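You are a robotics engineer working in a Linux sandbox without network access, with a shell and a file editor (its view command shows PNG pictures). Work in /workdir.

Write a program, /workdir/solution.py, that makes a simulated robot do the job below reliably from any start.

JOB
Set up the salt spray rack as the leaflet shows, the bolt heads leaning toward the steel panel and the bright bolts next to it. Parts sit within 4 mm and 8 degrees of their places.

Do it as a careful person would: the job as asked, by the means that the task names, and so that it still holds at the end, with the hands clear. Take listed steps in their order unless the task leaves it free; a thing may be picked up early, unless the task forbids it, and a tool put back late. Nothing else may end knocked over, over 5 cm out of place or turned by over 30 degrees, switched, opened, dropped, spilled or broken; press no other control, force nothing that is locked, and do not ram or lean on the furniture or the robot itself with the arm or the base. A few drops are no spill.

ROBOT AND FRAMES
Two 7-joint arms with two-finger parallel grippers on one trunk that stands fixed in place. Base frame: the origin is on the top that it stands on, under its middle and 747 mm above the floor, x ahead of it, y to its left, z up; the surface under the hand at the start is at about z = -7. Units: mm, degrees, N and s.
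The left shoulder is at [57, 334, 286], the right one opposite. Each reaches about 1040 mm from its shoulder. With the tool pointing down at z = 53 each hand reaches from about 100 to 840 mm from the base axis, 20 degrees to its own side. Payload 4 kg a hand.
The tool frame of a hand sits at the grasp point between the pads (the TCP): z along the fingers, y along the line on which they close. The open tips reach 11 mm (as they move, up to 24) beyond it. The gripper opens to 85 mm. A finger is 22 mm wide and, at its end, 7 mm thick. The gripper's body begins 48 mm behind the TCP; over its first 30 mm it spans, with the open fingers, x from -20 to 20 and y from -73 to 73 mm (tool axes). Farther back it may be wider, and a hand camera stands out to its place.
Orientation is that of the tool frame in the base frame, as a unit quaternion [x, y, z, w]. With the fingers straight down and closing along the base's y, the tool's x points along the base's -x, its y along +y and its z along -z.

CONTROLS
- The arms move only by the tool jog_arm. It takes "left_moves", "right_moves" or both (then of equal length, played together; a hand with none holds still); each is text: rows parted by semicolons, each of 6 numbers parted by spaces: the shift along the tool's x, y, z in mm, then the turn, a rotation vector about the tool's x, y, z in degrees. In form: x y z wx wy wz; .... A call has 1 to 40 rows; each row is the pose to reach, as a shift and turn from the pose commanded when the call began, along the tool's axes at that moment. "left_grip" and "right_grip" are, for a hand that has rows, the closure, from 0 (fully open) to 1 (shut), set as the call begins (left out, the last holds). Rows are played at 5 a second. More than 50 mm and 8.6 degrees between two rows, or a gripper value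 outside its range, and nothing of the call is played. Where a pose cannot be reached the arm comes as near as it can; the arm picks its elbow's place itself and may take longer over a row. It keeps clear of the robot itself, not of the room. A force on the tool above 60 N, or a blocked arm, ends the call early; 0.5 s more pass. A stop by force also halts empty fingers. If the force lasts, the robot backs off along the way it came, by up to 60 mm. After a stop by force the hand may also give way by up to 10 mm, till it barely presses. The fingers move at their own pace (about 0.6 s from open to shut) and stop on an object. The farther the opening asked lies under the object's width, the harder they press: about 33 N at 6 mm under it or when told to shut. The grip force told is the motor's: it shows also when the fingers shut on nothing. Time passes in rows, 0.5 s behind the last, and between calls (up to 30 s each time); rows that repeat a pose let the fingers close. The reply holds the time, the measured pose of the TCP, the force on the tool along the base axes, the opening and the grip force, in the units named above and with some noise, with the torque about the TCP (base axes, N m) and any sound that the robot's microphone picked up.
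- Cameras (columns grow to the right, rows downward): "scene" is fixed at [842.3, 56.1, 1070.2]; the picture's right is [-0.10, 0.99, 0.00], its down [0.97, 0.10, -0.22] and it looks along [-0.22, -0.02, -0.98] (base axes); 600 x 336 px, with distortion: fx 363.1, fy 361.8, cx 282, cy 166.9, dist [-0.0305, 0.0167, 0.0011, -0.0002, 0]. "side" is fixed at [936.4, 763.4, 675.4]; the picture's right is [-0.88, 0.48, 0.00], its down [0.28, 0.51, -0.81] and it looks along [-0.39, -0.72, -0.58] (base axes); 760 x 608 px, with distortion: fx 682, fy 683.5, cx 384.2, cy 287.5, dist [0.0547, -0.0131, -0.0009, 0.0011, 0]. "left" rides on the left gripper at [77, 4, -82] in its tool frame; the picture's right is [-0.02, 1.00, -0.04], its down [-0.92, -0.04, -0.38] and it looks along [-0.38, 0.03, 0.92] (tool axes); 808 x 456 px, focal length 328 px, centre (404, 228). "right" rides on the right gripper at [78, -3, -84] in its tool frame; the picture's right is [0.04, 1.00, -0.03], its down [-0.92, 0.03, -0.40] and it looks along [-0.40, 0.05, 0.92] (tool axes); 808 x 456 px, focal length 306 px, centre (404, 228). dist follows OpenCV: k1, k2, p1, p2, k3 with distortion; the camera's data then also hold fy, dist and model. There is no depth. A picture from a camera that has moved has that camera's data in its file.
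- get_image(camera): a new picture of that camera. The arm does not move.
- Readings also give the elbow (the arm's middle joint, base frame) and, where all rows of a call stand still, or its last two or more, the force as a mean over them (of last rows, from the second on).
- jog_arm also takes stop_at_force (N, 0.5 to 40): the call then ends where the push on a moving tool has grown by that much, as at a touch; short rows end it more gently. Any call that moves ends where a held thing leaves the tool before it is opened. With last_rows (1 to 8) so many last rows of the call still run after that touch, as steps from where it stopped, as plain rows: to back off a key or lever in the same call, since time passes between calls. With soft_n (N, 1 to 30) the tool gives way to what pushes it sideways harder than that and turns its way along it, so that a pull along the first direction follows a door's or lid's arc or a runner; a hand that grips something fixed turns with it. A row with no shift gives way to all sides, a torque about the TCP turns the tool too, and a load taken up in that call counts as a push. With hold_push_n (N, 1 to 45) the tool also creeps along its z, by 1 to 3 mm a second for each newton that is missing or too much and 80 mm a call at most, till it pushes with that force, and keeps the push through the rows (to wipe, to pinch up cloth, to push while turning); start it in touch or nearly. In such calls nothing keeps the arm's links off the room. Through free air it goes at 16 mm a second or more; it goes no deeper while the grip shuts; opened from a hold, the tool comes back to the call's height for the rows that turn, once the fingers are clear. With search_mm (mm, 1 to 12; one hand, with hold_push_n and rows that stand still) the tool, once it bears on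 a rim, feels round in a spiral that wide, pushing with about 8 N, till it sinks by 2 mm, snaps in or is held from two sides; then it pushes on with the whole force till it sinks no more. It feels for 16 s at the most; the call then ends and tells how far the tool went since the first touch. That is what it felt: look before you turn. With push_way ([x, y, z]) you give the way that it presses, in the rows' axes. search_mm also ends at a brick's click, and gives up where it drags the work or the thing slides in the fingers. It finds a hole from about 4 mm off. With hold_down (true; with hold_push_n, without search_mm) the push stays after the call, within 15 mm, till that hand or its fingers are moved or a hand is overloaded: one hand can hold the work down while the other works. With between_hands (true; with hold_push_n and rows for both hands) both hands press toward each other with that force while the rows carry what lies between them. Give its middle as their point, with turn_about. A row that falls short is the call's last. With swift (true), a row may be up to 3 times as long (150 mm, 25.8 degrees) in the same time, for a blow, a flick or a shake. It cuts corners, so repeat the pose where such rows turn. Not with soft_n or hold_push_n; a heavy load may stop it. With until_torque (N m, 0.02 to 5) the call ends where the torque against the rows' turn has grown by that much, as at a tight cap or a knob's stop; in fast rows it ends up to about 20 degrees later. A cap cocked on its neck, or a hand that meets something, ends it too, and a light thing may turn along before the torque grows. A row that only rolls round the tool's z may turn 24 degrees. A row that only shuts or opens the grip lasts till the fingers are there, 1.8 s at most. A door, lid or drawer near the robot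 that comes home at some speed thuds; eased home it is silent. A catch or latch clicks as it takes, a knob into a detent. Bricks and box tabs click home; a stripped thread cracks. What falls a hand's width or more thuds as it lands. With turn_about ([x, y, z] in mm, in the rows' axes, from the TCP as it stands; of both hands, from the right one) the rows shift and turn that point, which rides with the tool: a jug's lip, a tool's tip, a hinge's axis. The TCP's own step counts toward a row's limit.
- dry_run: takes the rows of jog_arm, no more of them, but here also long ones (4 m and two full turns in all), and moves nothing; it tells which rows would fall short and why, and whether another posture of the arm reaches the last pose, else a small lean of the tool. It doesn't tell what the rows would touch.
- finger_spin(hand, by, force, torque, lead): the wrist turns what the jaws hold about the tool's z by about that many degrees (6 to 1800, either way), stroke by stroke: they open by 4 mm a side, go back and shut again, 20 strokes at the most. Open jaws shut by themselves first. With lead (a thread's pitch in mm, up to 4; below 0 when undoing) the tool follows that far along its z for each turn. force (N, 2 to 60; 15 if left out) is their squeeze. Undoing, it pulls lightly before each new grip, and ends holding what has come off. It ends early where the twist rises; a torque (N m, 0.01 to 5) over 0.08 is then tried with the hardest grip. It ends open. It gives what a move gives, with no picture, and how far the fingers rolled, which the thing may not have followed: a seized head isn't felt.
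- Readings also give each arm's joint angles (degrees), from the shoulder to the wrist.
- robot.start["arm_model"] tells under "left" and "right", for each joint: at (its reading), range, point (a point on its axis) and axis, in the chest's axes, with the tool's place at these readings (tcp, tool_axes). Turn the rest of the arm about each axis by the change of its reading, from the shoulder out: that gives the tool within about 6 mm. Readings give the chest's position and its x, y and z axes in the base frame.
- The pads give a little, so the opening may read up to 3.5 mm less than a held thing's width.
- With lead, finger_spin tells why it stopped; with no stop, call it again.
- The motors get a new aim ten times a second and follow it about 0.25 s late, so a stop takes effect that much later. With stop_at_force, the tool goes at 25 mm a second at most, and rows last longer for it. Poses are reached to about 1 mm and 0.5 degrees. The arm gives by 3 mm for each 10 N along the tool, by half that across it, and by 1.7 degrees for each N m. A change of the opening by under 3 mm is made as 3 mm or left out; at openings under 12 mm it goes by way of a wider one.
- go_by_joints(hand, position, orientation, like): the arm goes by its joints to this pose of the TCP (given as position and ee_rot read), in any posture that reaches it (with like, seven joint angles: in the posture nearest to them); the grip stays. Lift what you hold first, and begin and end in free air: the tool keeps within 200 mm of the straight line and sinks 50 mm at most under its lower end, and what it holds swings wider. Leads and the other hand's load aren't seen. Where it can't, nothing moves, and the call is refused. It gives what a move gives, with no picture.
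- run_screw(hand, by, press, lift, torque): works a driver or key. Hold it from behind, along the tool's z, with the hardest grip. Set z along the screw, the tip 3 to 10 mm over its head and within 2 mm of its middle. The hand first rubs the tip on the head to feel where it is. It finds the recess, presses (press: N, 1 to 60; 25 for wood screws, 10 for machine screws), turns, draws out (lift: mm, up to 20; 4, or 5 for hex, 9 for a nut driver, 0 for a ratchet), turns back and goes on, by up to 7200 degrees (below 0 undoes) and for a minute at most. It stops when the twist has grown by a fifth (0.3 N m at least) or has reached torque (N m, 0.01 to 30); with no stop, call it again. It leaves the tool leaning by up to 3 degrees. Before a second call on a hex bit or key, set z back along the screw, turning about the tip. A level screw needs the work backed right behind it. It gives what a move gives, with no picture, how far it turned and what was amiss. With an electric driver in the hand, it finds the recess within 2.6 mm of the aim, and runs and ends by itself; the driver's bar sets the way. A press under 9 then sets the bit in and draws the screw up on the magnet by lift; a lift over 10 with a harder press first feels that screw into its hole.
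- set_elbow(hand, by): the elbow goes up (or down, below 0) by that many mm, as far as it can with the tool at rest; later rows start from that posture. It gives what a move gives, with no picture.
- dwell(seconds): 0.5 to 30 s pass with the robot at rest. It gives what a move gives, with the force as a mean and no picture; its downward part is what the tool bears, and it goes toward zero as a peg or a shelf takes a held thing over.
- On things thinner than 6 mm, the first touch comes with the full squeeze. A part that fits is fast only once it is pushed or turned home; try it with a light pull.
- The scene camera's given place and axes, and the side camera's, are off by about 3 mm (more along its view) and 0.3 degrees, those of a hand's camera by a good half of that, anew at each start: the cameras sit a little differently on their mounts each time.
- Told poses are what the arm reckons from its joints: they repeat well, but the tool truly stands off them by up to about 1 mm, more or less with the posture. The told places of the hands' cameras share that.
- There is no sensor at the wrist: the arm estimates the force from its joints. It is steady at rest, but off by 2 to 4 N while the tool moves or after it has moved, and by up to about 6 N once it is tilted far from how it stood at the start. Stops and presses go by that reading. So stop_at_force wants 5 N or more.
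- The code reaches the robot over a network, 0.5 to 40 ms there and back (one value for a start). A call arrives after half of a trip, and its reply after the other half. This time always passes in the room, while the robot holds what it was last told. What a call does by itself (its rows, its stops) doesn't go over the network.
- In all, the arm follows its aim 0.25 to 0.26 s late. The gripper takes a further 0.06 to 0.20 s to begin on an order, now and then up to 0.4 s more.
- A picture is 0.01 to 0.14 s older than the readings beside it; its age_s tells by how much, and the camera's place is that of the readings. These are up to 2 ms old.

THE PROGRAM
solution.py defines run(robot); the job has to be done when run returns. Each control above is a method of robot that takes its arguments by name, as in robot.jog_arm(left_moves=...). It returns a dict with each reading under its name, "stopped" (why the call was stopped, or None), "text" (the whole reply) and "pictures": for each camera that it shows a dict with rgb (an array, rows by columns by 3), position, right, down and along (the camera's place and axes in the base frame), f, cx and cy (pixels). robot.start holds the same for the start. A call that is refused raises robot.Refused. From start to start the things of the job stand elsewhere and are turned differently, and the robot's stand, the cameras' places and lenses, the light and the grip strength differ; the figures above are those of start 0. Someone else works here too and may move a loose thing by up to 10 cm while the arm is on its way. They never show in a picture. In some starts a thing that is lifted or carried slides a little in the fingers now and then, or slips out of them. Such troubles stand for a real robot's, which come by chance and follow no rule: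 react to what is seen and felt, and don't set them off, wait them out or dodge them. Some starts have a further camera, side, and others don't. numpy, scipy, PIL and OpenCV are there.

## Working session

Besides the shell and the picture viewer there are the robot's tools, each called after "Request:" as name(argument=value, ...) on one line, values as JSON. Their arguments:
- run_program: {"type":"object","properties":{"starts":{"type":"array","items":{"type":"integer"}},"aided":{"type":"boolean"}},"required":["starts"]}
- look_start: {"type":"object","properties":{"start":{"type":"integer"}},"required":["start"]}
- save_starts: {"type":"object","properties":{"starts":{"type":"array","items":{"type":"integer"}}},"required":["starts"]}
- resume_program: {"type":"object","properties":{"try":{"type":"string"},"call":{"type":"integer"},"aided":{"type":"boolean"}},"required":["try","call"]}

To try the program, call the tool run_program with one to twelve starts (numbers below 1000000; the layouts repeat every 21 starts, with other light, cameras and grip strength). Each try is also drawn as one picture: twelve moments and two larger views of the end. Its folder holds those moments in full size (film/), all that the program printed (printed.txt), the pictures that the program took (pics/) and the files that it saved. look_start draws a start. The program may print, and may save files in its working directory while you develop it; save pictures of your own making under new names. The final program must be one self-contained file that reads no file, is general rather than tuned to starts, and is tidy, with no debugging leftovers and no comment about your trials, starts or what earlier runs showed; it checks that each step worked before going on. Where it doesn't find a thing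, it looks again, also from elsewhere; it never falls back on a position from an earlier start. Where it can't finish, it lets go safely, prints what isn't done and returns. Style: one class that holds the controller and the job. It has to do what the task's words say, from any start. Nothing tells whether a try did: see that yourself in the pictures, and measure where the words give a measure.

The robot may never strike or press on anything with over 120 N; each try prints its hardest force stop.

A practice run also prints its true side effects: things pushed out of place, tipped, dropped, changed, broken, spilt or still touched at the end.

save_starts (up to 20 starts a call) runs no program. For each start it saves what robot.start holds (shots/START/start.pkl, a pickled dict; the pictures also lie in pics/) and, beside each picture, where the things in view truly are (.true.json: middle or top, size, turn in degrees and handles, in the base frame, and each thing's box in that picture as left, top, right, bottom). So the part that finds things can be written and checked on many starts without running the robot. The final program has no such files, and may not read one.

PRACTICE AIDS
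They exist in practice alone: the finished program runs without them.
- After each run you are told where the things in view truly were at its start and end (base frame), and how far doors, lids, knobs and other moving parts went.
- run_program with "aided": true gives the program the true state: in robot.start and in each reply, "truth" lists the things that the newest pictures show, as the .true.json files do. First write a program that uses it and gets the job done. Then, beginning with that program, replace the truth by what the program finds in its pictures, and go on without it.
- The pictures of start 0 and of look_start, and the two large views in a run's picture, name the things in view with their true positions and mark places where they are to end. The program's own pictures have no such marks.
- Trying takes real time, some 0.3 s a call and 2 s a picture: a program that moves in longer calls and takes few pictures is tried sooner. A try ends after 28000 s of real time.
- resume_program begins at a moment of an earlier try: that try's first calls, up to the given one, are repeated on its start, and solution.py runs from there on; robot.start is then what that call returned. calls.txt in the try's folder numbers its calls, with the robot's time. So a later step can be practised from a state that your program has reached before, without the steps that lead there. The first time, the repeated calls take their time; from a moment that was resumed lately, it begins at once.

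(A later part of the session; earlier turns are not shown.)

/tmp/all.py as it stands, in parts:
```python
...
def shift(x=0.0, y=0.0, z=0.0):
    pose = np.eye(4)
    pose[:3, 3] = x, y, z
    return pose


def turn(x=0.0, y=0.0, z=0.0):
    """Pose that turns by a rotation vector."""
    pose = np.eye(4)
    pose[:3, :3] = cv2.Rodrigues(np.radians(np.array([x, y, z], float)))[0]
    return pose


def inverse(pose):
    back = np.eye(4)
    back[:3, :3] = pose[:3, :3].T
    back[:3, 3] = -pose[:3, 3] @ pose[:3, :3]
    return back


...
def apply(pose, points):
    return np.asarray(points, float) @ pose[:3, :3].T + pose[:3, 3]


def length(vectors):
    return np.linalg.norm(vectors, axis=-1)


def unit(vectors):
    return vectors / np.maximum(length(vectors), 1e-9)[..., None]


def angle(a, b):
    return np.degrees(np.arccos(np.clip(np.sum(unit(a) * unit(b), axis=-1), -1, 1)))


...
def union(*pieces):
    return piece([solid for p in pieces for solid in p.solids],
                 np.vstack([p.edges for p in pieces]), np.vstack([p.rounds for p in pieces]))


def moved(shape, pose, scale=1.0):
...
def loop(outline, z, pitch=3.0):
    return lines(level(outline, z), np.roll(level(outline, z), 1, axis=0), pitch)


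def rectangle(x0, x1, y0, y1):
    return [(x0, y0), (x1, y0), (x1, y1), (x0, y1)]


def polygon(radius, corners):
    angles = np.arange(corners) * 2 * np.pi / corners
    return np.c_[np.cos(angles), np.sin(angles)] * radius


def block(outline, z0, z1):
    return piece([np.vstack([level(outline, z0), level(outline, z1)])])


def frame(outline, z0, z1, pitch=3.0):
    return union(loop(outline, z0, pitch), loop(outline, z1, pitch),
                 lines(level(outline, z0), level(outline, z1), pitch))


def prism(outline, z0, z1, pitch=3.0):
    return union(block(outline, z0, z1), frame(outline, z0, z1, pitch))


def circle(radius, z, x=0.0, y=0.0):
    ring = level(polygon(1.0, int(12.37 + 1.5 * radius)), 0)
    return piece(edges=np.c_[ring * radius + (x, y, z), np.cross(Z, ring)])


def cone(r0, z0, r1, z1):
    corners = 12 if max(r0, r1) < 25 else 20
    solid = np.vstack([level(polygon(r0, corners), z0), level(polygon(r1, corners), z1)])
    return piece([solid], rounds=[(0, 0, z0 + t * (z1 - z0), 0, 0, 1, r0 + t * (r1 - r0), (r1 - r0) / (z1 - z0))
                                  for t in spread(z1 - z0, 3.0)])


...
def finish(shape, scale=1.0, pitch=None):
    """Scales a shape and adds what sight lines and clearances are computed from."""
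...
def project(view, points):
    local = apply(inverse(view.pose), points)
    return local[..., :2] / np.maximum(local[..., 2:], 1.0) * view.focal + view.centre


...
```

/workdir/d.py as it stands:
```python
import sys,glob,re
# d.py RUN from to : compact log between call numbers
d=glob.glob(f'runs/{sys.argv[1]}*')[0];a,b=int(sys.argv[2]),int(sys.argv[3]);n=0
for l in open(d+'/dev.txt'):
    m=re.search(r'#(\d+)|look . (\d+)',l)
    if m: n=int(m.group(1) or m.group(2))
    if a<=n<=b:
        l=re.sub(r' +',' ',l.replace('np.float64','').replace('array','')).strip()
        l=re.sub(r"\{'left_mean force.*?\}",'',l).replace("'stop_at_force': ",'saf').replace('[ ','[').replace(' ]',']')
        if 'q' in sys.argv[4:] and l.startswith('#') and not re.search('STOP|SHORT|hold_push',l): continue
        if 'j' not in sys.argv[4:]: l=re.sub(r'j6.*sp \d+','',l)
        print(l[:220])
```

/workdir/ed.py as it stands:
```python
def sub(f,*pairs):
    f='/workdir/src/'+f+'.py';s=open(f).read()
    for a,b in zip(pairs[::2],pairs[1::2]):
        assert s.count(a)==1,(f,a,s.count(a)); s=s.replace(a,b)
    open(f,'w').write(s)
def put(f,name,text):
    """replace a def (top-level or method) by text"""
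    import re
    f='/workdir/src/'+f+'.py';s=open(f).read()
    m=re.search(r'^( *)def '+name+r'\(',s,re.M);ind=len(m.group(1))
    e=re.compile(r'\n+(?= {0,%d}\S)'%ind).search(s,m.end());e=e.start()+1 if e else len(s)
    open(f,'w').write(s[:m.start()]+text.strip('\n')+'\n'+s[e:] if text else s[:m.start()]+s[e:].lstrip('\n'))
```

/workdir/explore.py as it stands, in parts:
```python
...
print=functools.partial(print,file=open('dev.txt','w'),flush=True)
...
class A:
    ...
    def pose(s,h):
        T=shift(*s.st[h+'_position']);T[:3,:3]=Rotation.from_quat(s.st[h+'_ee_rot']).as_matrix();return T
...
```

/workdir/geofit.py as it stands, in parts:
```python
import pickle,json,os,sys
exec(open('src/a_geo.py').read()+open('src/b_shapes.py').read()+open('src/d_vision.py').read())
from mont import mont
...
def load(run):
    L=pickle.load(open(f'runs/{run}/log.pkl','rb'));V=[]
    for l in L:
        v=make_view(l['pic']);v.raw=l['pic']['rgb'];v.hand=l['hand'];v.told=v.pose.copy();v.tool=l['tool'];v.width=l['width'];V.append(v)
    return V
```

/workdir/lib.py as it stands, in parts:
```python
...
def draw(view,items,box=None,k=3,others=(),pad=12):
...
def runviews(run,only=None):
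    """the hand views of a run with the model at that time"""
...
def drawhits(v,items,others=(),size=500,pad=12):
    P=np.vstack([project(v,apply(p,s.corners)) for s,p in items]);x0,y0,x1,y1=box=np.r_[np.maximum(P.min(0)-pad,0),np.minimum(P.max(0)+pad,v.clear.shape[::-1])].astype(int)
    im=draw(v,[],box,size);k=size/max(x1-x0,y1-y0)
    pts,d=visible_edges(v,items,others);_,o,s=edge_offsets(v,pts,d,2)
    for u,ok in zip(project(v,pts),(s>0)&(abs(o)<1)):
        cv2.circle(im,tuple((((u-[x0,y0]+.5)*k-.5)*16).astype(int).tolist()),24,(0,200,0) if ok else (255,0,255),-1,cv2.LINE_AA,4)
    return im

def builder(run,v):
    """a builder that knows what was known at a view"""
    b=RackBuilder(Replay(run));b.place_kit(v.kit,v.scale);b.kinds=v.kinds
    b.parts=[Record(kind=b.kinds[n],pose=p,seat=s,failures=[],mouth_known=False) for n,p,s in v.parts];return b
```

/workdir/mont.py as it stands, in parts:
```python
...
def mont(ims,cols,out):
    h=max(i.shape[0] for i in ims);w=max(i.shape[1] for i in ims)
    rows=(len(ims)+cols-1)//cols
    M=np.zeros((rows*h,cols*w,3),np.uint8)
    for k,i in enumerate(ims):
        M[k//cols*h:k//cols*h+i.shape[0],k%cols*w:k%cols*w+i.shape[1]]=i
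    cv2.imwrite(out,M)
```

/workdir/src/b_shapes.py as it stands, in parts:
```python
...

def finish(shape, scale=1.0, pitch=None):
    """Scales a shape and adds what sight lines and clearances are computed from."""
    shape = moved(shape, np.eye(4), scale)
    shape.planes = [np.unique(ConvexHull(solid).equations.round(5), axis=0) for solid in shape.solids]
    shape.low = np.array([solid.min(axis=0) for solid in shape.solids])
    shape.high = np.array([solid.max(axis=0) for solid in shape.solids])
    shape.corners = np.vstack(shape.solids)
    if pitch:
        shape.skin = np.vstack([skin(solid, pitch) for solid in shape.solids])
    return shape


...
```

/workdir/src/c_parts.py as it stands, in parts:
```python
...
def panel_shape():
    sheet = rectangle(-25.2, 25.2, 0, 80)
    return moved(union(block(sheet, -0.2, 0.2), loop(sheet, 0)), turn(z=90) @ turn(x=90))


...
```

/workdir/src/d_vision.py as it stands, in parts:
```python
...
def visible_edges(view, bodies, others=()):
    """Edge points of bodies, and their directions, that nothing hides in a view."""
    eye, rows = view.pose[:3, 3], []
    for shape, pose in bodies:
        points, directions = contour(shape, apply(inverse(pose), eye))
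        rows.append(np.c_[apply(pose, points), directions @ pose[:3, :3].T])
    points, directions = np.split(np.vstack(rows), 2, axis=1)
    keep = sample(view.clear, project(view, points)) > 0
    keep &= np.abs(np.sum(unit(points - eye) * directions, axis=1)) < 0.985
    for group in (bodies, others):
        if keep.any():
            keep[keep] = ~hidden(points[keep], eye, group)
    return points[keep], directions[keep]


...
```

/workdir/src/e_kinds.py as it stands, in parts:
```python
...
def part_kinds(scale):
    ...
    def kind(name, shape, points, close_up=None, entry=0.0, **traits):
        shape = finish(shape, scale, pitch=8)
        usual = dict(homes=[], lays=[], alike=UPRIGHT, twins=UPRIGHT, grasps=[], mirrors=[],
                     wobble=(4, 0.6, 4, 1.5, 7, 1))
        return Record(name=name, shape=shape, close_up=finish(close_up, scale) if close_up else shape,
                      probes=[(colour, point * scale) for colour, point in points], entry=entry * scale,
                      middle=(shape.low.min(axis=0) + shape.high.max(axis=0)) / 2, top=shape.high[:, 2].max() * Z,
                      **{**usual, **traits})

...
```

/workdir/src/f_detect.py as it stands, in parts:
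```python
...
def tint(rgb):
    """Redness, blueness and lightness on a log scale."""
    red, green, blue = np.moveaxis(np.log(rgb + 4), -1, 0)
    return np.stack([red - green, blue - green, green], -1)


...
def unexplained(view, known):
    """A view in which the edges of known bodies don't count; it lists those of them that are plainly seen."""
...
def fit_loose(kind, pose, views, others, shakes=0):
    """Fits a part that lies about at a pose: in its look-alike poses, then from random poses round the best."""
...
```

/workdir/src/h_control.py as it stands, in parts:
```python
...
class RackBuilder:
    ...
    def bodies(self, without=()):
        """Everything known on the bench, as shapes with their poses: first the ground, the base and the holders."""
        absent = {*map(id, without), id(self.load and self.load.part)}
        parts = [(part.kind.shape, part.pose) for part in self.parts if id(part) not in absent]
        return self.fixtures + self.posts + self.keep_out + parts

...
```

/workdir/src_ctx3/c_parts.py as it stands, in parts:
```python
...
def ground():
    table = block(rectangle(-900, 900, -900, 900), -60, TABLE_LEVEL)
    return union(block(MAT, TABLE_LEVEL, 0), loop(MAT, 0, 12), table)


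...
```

```bash
cd /workdir && grep -n "== panel" runs/015_start28/dev.txt | head -3 | cut -c1-100; python3 d.py 015_start9 342 394 q | cut -c1-150 | grep -v "^look"
```

```text
649:== panel 0 392 ('left', 'costs', array([0.11, 0.  , 0.92]), 'short', 1, 'lean', [23, 25])
follow bright bolt [0.43 0.46 -0.42 0.77 -0.49 3.43] 0.679 [36] [48] 1
SEATED ('bright bolt', -1) [0.45 -0.35 -0.19] 1.3 342
== panel 0 342 ('left', 'costs', ([0.11, 0. , 0.83]), 'short', 1, 'lean', [23, 25])
REPOSE left 32.794 [0. 0.32 -0.08 0.02 0.1 0.11] [0.5, 63.4, -9.7, 77.9, -55.7, 79.6, 129.9] 1.946
follow panel [0.2 0.81 0.01 1.69 -0.83 0.21] 0.697 [46] [61] 1
follow panel [0.48 -0.26 0.35 0.02 -0.32 0.08] 0.819 [48 38] [61 39] 1
gripped 1.391 1.5
grip [-0.43 0.37 0.91 -1.49 -7.78 0.68] 0.82 [23 33] SLID
grip [-0.03 -0.03 -0. 0.62 -0.12 -0.07] 0.812 [25 34]
grip [0.04 0.01 -0.02 0.4 0.08 -0.02] 0.703 [25 34]
#365 l n10 d [2.1 0.2 17.5] miss [-0.2 0.6 -5.5 -0.3 -0.2 0.1] F [-1.0, 0.2, 3.3] w 1.3  {saf8.0} STOP stopped in row 9 (left hand): the force on the 
down 5.514 entry 12.523 short 0.0
grip [-0. 0.01 0. 0.28 -0.04 -0.] 0.797 [25 34]
grip [0.02 0.02 -0.02 -0.1 0.03 0.05] 0.688 [25 34]
#374 l n10 d [2.1 0.4 17.3] miss [-1.6 -0.8 -13.6 0.3 0.2 -0.1] F [-2.5, -0.4, 0.9] w 1.3  {saf8.0} STOP stopped in row 5 (left hand): the force on th
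down 13.701 entry 12.523 short 0.0
#375 l n2 d [-0. 0. 0.] miss [0.8 1.1 8. -1. 0.5 0.2] F [-2.1, 0.2, 2.1] w 1.3  {'hold_push_n': 10, 'search_mm': 3} STOP stopped in row 2 (left hand):
SEARCHED 5.654
grip [-0.1 0.01 -0.02 0.48 -0.12 -0.03] 0.75 [25 34]
grip [0.66 -0.03 1.56 -0.12 1.19 0.12] 0.754 [26 34] SLID
grip [0.09 0.03 -0.04 0.16 0.28 0.01] 0.723 [26 34]
#387 l n10 d [2.5 0.2 17.4] miss [-1. 1. -4.1 0. 0.1 -0.1] F [-2.2, -0.2, 0.4] w 1.3  {saf8.0} STOP stopped in row 10 (left hand): the force on the to
down 4.227 entry 12.523 short 0.0
#388 l n2 d [0. -0. -0.] miss [-2.4 0.3 3.4 0.8 1.9 0.6] F [4.9, -2.5, 8.9] w 1.5  {'hold_push_n': 10, 'search_mm': 4} SHORT 
SEARCHED 1.187
kit? [2.42 -1.93 0.3 0.03 0.02 0.56] 0.639 0.59
KIT MOVED [2.42 -1.93 0.3 0.03 0.02 0.56]
kit? [-2.29 2.42 -0.21 -0.04 0.02 -0.62] 0.592 0.554
grip [0.02 -0.1 0.01 0.57 0.07 -0.12] 0.684 [22 30]
placed 1.392 5.698
#392 l n6 d [0. -0. -60.] miss [-2.4 3.7 5.1 -0.5 -1.2 0.9] F [-0.3, 0.5, -1.6] w 12.7  SHORT
kit? [-0.17 0.88 0.12 0.05 0.01 -0.09] 0.651 0.581
follow panel [-0.19 -0.62 -0.1 0.56 -0.3 1.21] 0.727 [32] [39] 1
SEATED ('panel', 0) [-0.93 -0.75 0.09] 0.9 393
== tube 1 393 ('right', 'costs', ([0., 0., 0.]), 'short', 0, 'lean', [0, 0])
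REPOSE left 17.232 [0.01 -0.19 0.29 0. 0. 0.] [66.6, 45.3, 23.8, 75.3, 4.5, 69.6, -1.6] 5.292
```

```bash
cd /workdir && python3 d.py 015_start28 392 470 q | cut -c1-135 | grep -v "^look" | head -42; python3 - <<'EOF'
from lib import *
ims=[]
V=runviews('015_start9',lambda d:352<d['number']<394 and (d['load'] or d['number']>390));print([v.number for v in V])
for v in V[:2]+V[4:6]+V[-3:]:
    p=v.load[1] if v.load else [p for n,p,s in v.parts if n=='panel'][0]
    ims.append(drawhits(v,[(v.kinds['panel'].shape,p)],v.bodies[:3],350,40))
mont(ims,4,'v/a.png')
EOF
```

```text
follow bright bolt [0.37 0.33 -0.34 -0.84 -0.02 -0.07] 0.579 [44] [71] 1
SEATED ('bright bolt', -1) [0.2 -0.83 -0.15] 0.8 392
== panel 0 392 ('left', 'costs', ([0.11, 0. , 0.92]), 'short', 1, 'lean', [23, 25])
follow panel [1.41 0.99 -0.25 2.17 -1.55 0.5] 0.818 [54] [61] 1
follow panel [1.98 -0.35 -0.34 -0.14 -2.82 -0.49] 0.848 [50 39] [61 39] 1
gripped 1.388 1.6
grip [0.04 -0.37 0.01 0.06 0.03 -0.27] 0.821 [23]
grip [0.14 -0.16 0.07 1.35 1.08 -0.35] 0.786 [23] SLID
grip [0. -0.29 -0.01 1.07 0.12 -0.51] 0.786 [23]
#410 l n10 d [4.6 -0.4 15.8] miss [-1.2 -1.3 -6.9 -0.1 -0.4 0.1] F [-0.5, 1.2, 1.5] w 1.1  {saf8.0} STOP stopped in row 9 (left hand): 
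down 7.862 entry 12.492 short 0.867
grip [0.06 -0.05 0.03 -2.04 -3.22 0.19] 0.759 [24] SLID
grip [-11.84 0.1 -4.16 1.75 -22.47 -1.75] 0.788 [22 39] SLID
grip [2.67 -0.34 1.45 1.84 0.81 0.23] 0.629 [21 36] SLID
grip [-0.07 0.39 0.13 -0.83 -0.08 0.21] 0.606 [21 40]
#427 l n10 d [-2.7 -1. 17.3] miss [2.8 1.2 -17.4 0.1 0.1 0.1] F [-0.9, 1.0, 2.4] w 1.1  {saf8.0} STOP stopped in row 4 (left hand): the
down 17.633 entry 12.492 short 0.0
grip [0.02 0.22 0.05 -0.76 -0.03 0.05] 0.661 [21 36]
grip [-0.03 -0.04 0.02 -0.37 -0.13 -0.03] 0.613 [21 36]
#436 l n10 d [-2.7 -0.8 17.2] miss [2.7 1.1 -17.2 -0.1 -0.4 -0.1] F [-0.5, 1.3, 3.1] w 1.1  {saf8.0} STOP stopped in row 4 (left hand):
down 17.485 entry 12.492 short 0.0
grip [1.33 -0.33 0.96 1.35 2.25 0.22] 0.703 [22 37] SLID
grip [2.65 -1.09 -0.35 1.28 1.41 -0.32] 0.618 [23 40] SLID
grip [-0. 0.79 0.3 -0.88 -0.18 0.56] 0.548 [24 44] SLID
grip [-4.91 0.05 0.39 -1.88 -11.86 0.39] 0.696 [22 42] SLID
grip [-0.88 0.27 -4.26 -0. -1.23 -0.06] 0.527 [21 48] SLID
grip [0.48 -1.2 4.25 1.75 2.38 -0.12] 0.627 [22 48] SLID
#459 l n20 d [-118.1 -13.6 -67.5] miss [-1.8 -4.2 -2.1 1.4 -0. -0.4] F [4.8, -5.5, 2.7] w 2.4  SHORT
#460 l n12 d [40.5 57.3 23.8] miss [4.2 1.7 2.6 -0.7 1. 0.1] F [1.9, -0.2, 1.6] w 1.1  SHORT 
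REPOSE left None [175.1 267.58 241.92 31.02 23.9 -138.55] [-27.0, 8.6, 4.6, 92.8, -0.6, 78.7, 111.8] 0.02
kit? [4.17 61.13 0.15 -0.01 0.04 -0.1] 0.339 0.13
kit? [6.33 64.03 -0.43 -0. 0.01 0.45] 0.346 0.282
grip [9.77 0.53 1.17 -0.44 18.55 1.98] 0.705 [27 63] SLID
[356, 357, 359, 360, 362, 363, 368, 369, 371, 372, 378, 379, 381, 382, 384, 385, 389, 390, 393]
```

View /workdir/v/a.png

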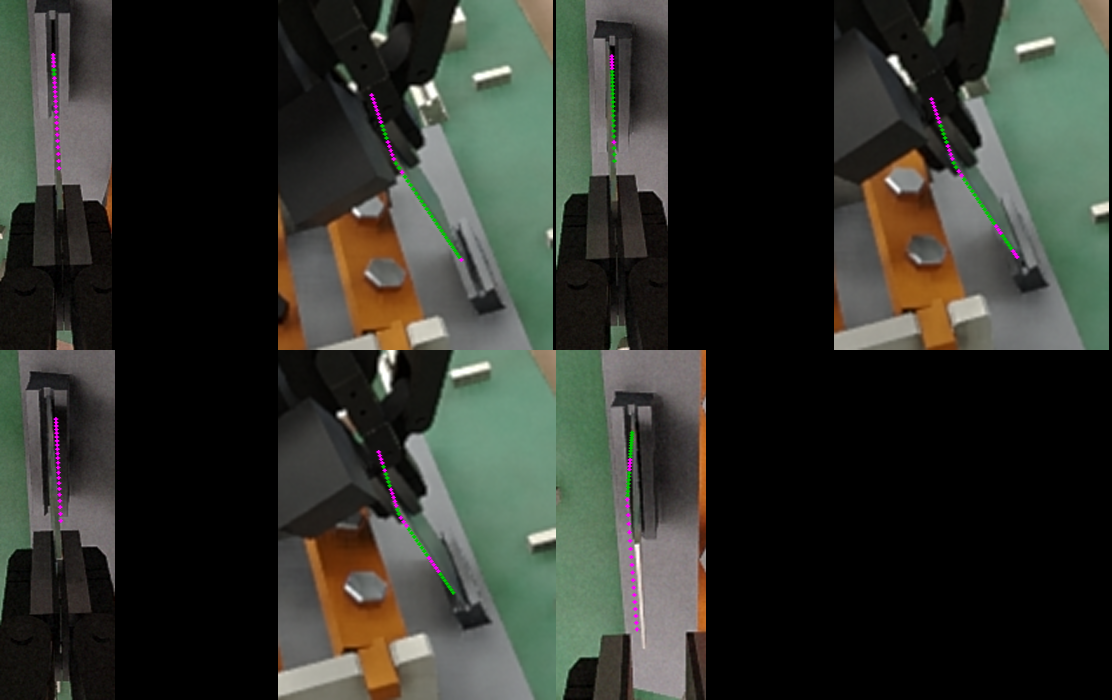

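```bash
cd /workdir && cat > t27.py <<'EOF'
from lib import *
import re
# collect confirm views of bright bolts with the true place
C=[]
for run in ['015_start9','015_start28']:
    looks=[];k=0
    for l in open(f'runs/{run}/dev.txt'):
        w=l.split()
        if w[:1]==['look']: looks.append(int(w[2]))
        if w[:2]==['TRUE','bright']: t=[float(x) for x in re.findall(r'-?\d+\.?\d*',l)]
        if w[:2]==['confirm','bright']: C.append((run,looks[-4:],t))
pickle.dump(C,open('bright.pkl','wb'));print([(c[0][-2:],c[1][-2:],c[2][:2]) for c in C])
ims=[]
for run,n,t in [C[i] for i in (0,2,4,5,7,9)]:
    for v in runviews(run,n[-2:]):
        c=project(v,apply(v.kit,t[:3])).astype(int);ims.append(draw(v,[],(c[0]-55,c[1]-55,c[0]+55,c[1]+55),330))
mont(ims,4,'v/a.png')
EOF
python3 t27.py
```

```text
[('t9', [209, 211], [220.0, 228.0]), ('t9', [213, 215], [220.0, 228.0]), ('t9', [308, 310], [220.0, 228.0]), ('t9', [312, 314], [220.0, 228.0]), ('t9', [500, 502], [25.0, -5.0]), ('t9', [569, 571], [25.0, 40.0]), ('t9', [573, 575], [25.0, 40.0]), ('t9', [804, 806], [24.0, -49.0]), ('28', [183, 185], [109.0, 112.0]), ('28', [241, 243], [169.0, 45.0]), ('28', [245, 247], [169.0, 45.0]), ('28', [255, 257], [169.0, 45.0]), ('28', [259, 261], [169.0, 45.0]), ('28', [275, 277], [169.0, 45.0]), ('28', [279, 281], [169.0, 45.0]), ('28', [289, 291], [169.0, 45.0]), ('28', [311, 313], [169.0, 45.0]), ('28', [336, 338], [169.0, 45.0]), ('28', [341, 343], [169.0, 45.0]), ('28', [694, 699], [25.0, 66.0]), ('28', [707, 710], [25.0, 66.0]), ('28', [802, 804], [-9.0, 85.0]), ('28', [908, 910], [-9.0, 85.0]), ('28', [1027, 1029], [-9.0, 85.0]), ('28', [1338, 1346], [15.0, 89.0]), ('28', [1418, 1426], [15.0, 89.0])]Traceback (most recent call last):
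  File "/workdir/t27.py", line 16, in <module>
    c=project(v,apply(v.kit,t[:3])).astype(int);ims.append(draw(v,[],(c[0]-55,c[1]-55,c[0]+55,c[1]+55),330))
                                                           ~~~~^^^^^^^^^^^^^^^^^^^^^^^^^^^^^^^^^^^^^^^^^^^^
  File "/workdir/lib.py", line 16, in draw
    im=cv2.resize(im[y0:y1,x0:x1],None,fx=k,fy=k,interpolation=cv2.INTER_CUBIC)
cv2.error: OpenCV(4.12.0) /io/opencv/modules/imgproc/src/resize.cpp:4208: error: (-215:Assertion failed) !ssize.empty() in function 'resize'
```

View /workdir/v/a.png

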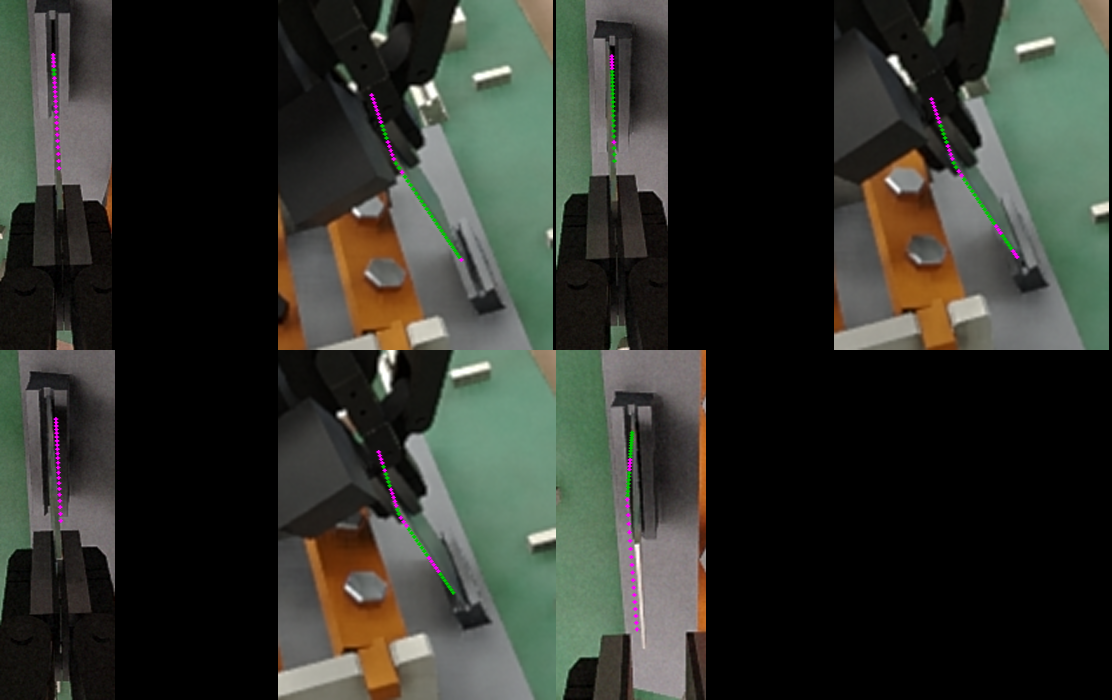

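```bash
cd /workdir && sed -i "s/^pickle.dump(C,/C=[c for c in C if c[1][-1]<400];pickle.dump(C,/; s/;print(\[(c\[0\].*//; s/(0,2,4,5,7,9)/(0,4,5,9)/" t27.py && rm v/a.png; python3 t27.py
```

```text
(no output)
```

View /workdir/v/a.png

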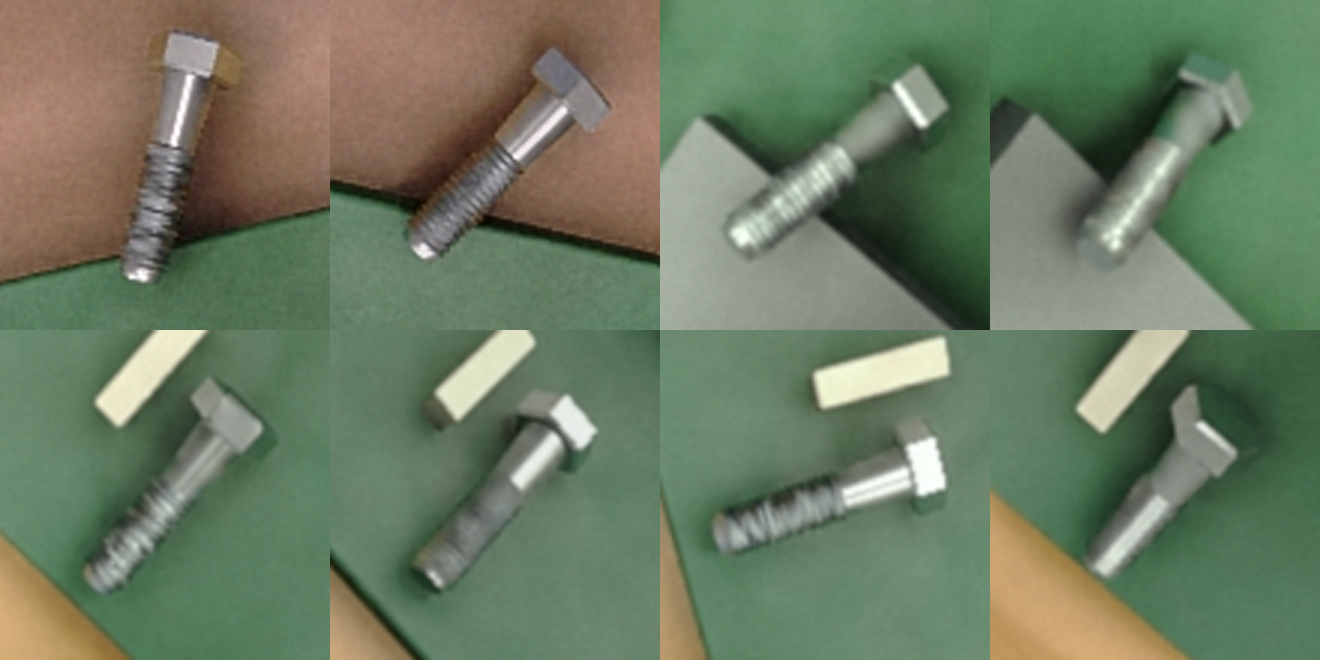

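```bash
cd /workdir && cat > e.py <<'EOF'
from ed import *
put('b_shapes','contour','''
def lit_edges(shape, eye, up):
    """The edges of a mirror's faces that reflect the room above; its other faces look like the ground."""
    points, lit = shape.edges[:, :3], False
    sight = unit(eye - points)
    for planes in shape.planes:
        outside, facing = points @ planes[:, :3].T + planes[:, 3], sight @ planes[:, :3].T
        skyward = (facing > 0) & (2 * facing * (planes[:, :3] @ up) > (sight @ up)[:, None])
        lit = lit | (outside.max(axis=1) < 0.3) & np.any(skyward & (outside > -0.1), axis=1)
    return shape.edges[lit]


def contour(shape, eye, up):
    """Edge points and their directions for an eye and a way up given in the shape's frame."""
    centre, axis, radius, slope = np.split(shape.rounds, [3, 6, 7], axis=1)
    height = np.sum((eye - centre) * axis, axis=1, keepdims=True)
    toward = eye - centre - height * axis
    distance = np.maximum(length(toward)[:, None], 1e-6)
    rows, cos = [shape.edges], (radius + slope * height) / distance
    if shape.mirror and abs(up[2]) < 0.6:
        # On a lying mirror the outline is where it reflects the horizon.
        rows, toward = [lit_edges(shape, eye, up)], unit(toward) + unit(up * (1, 1, 0))
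        cos = np.sqrt(np.maximum(1 + height / distance * up[2] / length(up[:2]), 0) / 2)
    seen = np.abs(cos[:, 0]) < 0.97
    for side in (1, -1):
        out = cos * unit(toward) + side * np.sqrt(np.maximum(1 - cos ** 2, 0)) * np.cross(axis, unit(toward))
        rows.append(np.c_[centre + radius * out, unit(axis + slope * out)][seen])
    rows = np.vstack(rows)
    return rows[:, :3], rows[:, 3:]
''')
sub('b_shapes','def finish(shape, scale=1.0, pitch=None):','def finish(shape, scale=1.0, pitch=None, mirror=False):','    shape.corners = np.vstack(shape.solids)\n','    shape.corners, shape.mirror = np.vstack(shape.solids), mirror\n')
sub('d_vision','contour(shape, apply(inverse(pose), eye))','contour(shape, apply(inverse(pose), eye), pose[2, :3])')
sub('e_kinds','shape = finish(shape, scale, pitch=8)','shape = finish(shape, scale, pitch=8, mirror=name == "bright bolt")')
sub('c_parts','''    sheet = rectangle(-25.2, 25.2, 0, 80)
    return moved(union(block(sheet, -0.2, 0.2), loop(sheet, 0)), turn(z=90) @ turn(x=90))''','''    sheet = rectangle(-25.2, 25.2, 0, 80)
    solids = block(sheet, -0.1, 0.1), block(rectangle(-23, 23, 2, 78), -0.2, 0.2)
    return moved(union(*solids, loop(sheet, 0)), turn(z=90) @ turn(x=90))''')
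EOF
python3 e.py; cat > t28.py <<'EOF'
from lib import *
C=pickle.load(open('bright.pkl','rb'))+[('011_start34',[225,227],[172,228,8,86,None])];ims=[];log=lambda *a:0
import lib;lib.log=log
for run,n,t in C:
    V=runviews(run,n[-2:]);b=builder(run,V[-1]);k=b.kinds['bright bolt'];c=apply(b.kit,t[:3])
    b.parts=[p for p in b.parts if p.kind is not k or length(apply(p.pose,k.middle)-c)>30];known=b.bodies();U=[unexplained(v,known) for v in V]
    f=max((fit_loose(k,shift(*c)@turn(z=y)@turn(y=88)@shift(*-k.middle),U,known,0) for y in range(0,180,15)),key=lambda f:f.quality);f=fit_loose(k,f.pose,U,known,24)
    print(run[-2:],n[-1],f.hits,f.counts,'%.2f %.2f'%(f.match,f.quality),(apply(f.pose,k.middle)-c).round(1),round(angle(f.pose[:3,2],Z)),t[3],round(np.degrees(np.arctan2(f.pose[1,2],f.pose[0,2]))),round(np.degrees(np.arctan2(f.pose[2,1],f.pose[2,0]))%60))
    ims.append(drawhits(U[0],[(k.shape,f.pose)],known,230,6))
mont(ims,6,'v/a.png')
EOF
python3 t28.py
```

```text
t9 211 [30 18] [59 48] 0.43 0.36 [-0.3  1.9 -1.5] 93 96.0 14 49
t9 215 [23 24] [47 48] 0.47 0.39 [-1.   0.9 -3. ] 110 96.0 16 43
t9 310 [29 21] [49 47] 0.50 0.41 [ 0.   1.5 -2.4] 98 96.0 13 2
t9 314 [33 29] [59 48] 0.55 0.47 [ 0.1 -0.2  0.5] 96 96.0 14 60
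28 185 [31 21] [48 49] 0.51 0.42 [-0.9  0.3 -2.1] 111 116.0 29 2
28 243 [24 27] [50 49] 0.49 0.41 [ 0.5  0.1 -1.4] 85 86.0 -131 55
28 247 [30 29] [49 43] 0.61 0.50 [1.6 0.6 0.8] 93 86.0 -133 56
28 257 [35 31] [49 47] 0.65 0.55 [ 0.5 -0.6  0.3] 87 86.0 -132 53
28 261 [29 22] [50 49] 0.49 0.41 [1.3 0.4 0.3] 89 86.0 -131 56
28 277 [33 29] [49 47] 0.61 0.51 [ 0.4 -0.5  0.2] 87 86.0 -131 55
28 281 [25 25] [49 50] 0.48 0.40 [1.8 0.7 1.7] 92 86.0 -132 57
28 291 [32 19] [47 47] 0.52 0.43 [ 0.2  0.1 -2.2] 83 86.0 -129 57
28 313 [27 29] [60 50] 0.49 0.41 [-0.4  2.  -0.8] 87 86.0 -133 12
28 338 [27 18] [49 49] 0.44 0.37 [-0.4 -0.6 -3.8] 79 86.0 -128 55
28 343 [28 32] [43 49] 0.62 0.51 [1.2 0.  1.6] 92 86.0 -133 55
34 227 [16 27] [42 61] 0.40 0.34 [-1.4 -2.9 -2.1] 94 86 132 26
```

View /workdir/v/a.png

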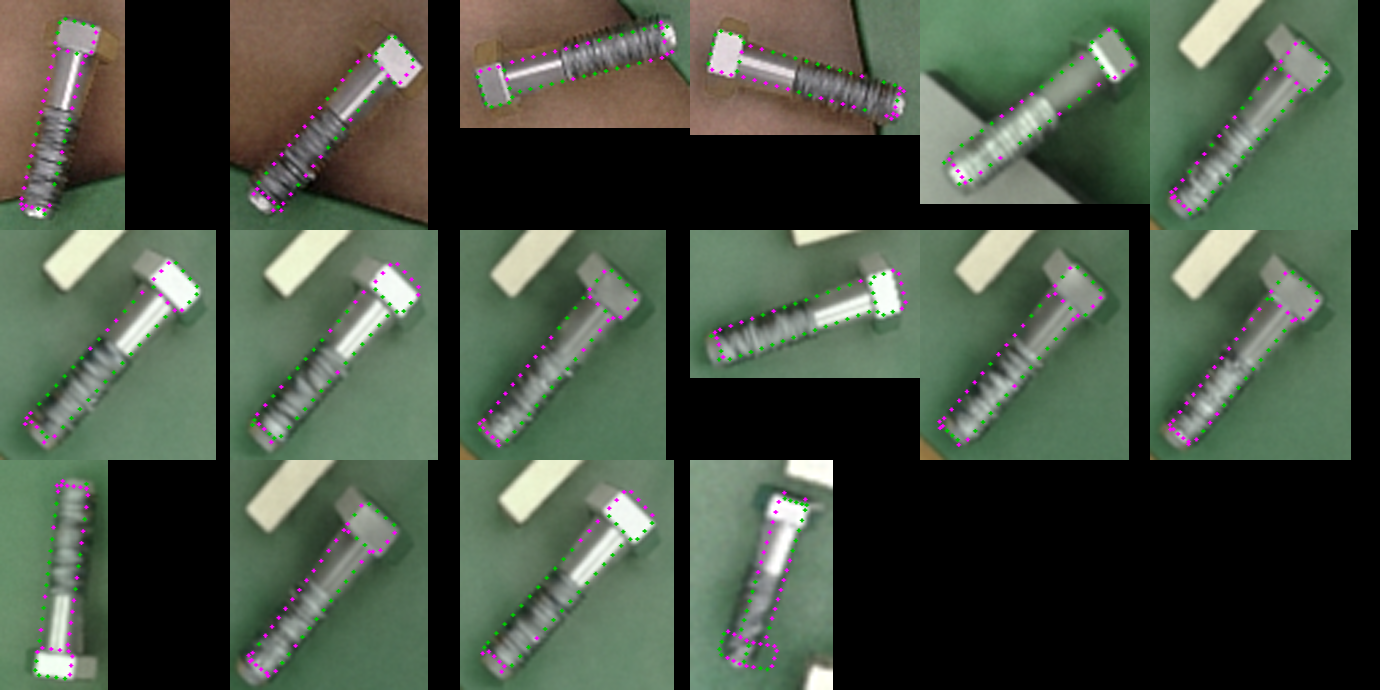

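```bash
cd /workdir && cat > t28.py <<'EOF'
from lib import *
import lib
C=pickle.load(open('bright.pkl','rb'))+[('011_start34',[225,227],[172,228,8,86,None])];ims=[];lib.log=lambda *a:0
def hue(v,a,l,sg):
    t=cv2.GaussianBlur((tint(v.rgb)*(a,a,l)).astype(np.float32),(0,0),sg);s=[cv2.Sobel(t,-1,dx,1-dx,scale=.125) for dx in (1,0)]
    return Record(**{**vars(v),'slopes':s,'faint':max(2,2*float(np.median(length(s[0][::3,::3]))))})
def shape(r,tip,mir,s):
    head=moved(prism(polygon(9.85,6),45,52.6,2.5),turn(z=30))
    return finish(union(cone(r,2.6,r,45),circle(*tip),cone(3.5,0,r-.1,2.6),head),s,8,mir)
VAR=eval(sys.argv[1]);R=[[] for _ in VAR]
for run,n,t in C:
    V=runviews(run,n[-2:]);b=builder(run,V[-1]);k=b.kinds['bright bolt'];c=apply(b.kit,t[:3])
    b.parts=[p for p in b.parts if p.kind is not k or length(apply(p.pose,k.middle)-c)>30];known=b.bodies();U0=[unexplained(v,known) for v in V]
    yaw={220:14,109:29,169:-131,172:-48}[t[0]];T=shift(*c)@turn(z=yaw)@turn(y=t[3])@shift(*-k.middle)
    for r,(h,sh) in zip(R,VAR):
        U=[hue(v,*h) for v in U0] if h else U0;k.shape=shape(*sh,b.scale)
        f=fit_loose(k,shift(2,-2,2)@T,U,known,12)
        r.append([f.match,f.quality,length(apply(f.pose,k.middle)-c),angle(f.pose[:3,2],T[:3,2])])
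    ims.append(drawhits(U[0],[(k.shape,f.pose)],known,230,6))
for r,x in zip(R,VAR): print(x,'mean',np.mean(r,0),'min',np.min(r,0)[:2],'med',np.median(r,0)[2:],'max',np.max(r,0)[2:])
mont(ims,6,'v/a.png')
EOF
python3 t28.py "[(None,(5.75,(5.75,2.6),0)),(None,(5.75,(3.5,0),1)),((200,150,25,.5),(5.75,(3.5,0),1)),((200,150,25,.5),(5.75,(3.5,0),0))]" &
python3 t28.py "[((200,150,25,.5),(5,(3.5,0),0)),((200,150,0,.5),(5.75,(3.5,0),1)),((200,150,50,.5),(5.75,(3.5,0),1)),((200,150,25,1),(5.75,(3.5,0),1))]"; wait
```

```text
Traceback (most recent call last):
  File "/workdir/t28.py", line 16, in <module>
    U=[hue(v,*h) for v in U0] if h else U0;k.shape=shape(*sh,b.scale)
       ~~~^^^^^^
TypeError: hue() takes 4 positional arguments but 5 were given
Traceback (most recent call last):
  File "/workdir/t28.py", line 16, in <module>
    U=[hue(v,*h) for v in U0] if h else U0;k.shape=shape(*sh,b.scale)
       ~~~^^^^^^
TypeError: hue() takes 4 positional arguments but 5 were given
```

```bash
cd /workdir && sed -i 's/def hue(v,a,l,sg)/def hue(v,a,b,l,sg)/; s/(a,a,l)/(a,b,l)/' t28.py
python3 t28.py "[(None,(5.75,(5.75,2.6),0)),(None,(5.75,(3.5,0),1)),((200,150,25,.5),(5.75,(3.5,0),1)),((200,150,25,.5),(5.75,(3.5,0),0))]" &
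python3 t28.py "[((200,150,25,.5),(5,(3.5,0),0)),((200,150,0,.5),(5.75,(3.5,0),1)),((200,150,50,.5),(5.75,(3.5,0),1)),((200,150,25,1),(5.75,(3.5,0),1))]"; wait
```

```text
(None, (5.75, (5.75, 2.6), 0)) mean [ 0.42  0.37  3.05 15.04] min [0.36 0.32] med [2.48 4.69] max [  7.73 171.04]
(None, (5.75, (3.5, 0), 1)) mean [ 0.55  0.46  2.05 14.11] min [0.42 0.36] med [1.59 2.73] max [  7.23 171.44]
((200, 150, 25, 0.5), (5.75, (3.5, 0), 1)) mean [0.57 0.47 2.42 5.22] min [0.34 0.27] med [2.04 4.2 ] max [ 9.26 11.46]
((200, 150, 25, 0.5), (5.75, (3.5, 0), 0)) mean [0.44 0.4  1.24 3.32] min [0.36 0.32] med [1.19 2.76] max [1.81 6.09]
((200, 150, 25, 0.5), (5, (3.5, 0), 0)) mean [0.5  0.44 1.1  2.86] min [0.31 0.28] med [1.11 2.27] max [1.92 5.84]
((200, 150, 0, 0.5), (5.75, (3.5, 0), 1)) mean [0.56 0.46 1.85 4.96] min [0.2  0.16] med [1.84 4.  ] max [ 3.09 11.66]
((200, 150, 50, 0.5), (5.75, (3.5, 0), 1)) mean [0.58 0.48 2.32 4.64] min [0.4  0.33] med [1.79 3.1 ] max [ 9.24 10.9 ]
((200, 150, 25, 1), (5.75, (3.5, 0), 1)) mean [0.57 0.47 1.92 4.94] min [0.29 0.23] med [1.87 3.6 ] max [ 3.77 11.48]
```

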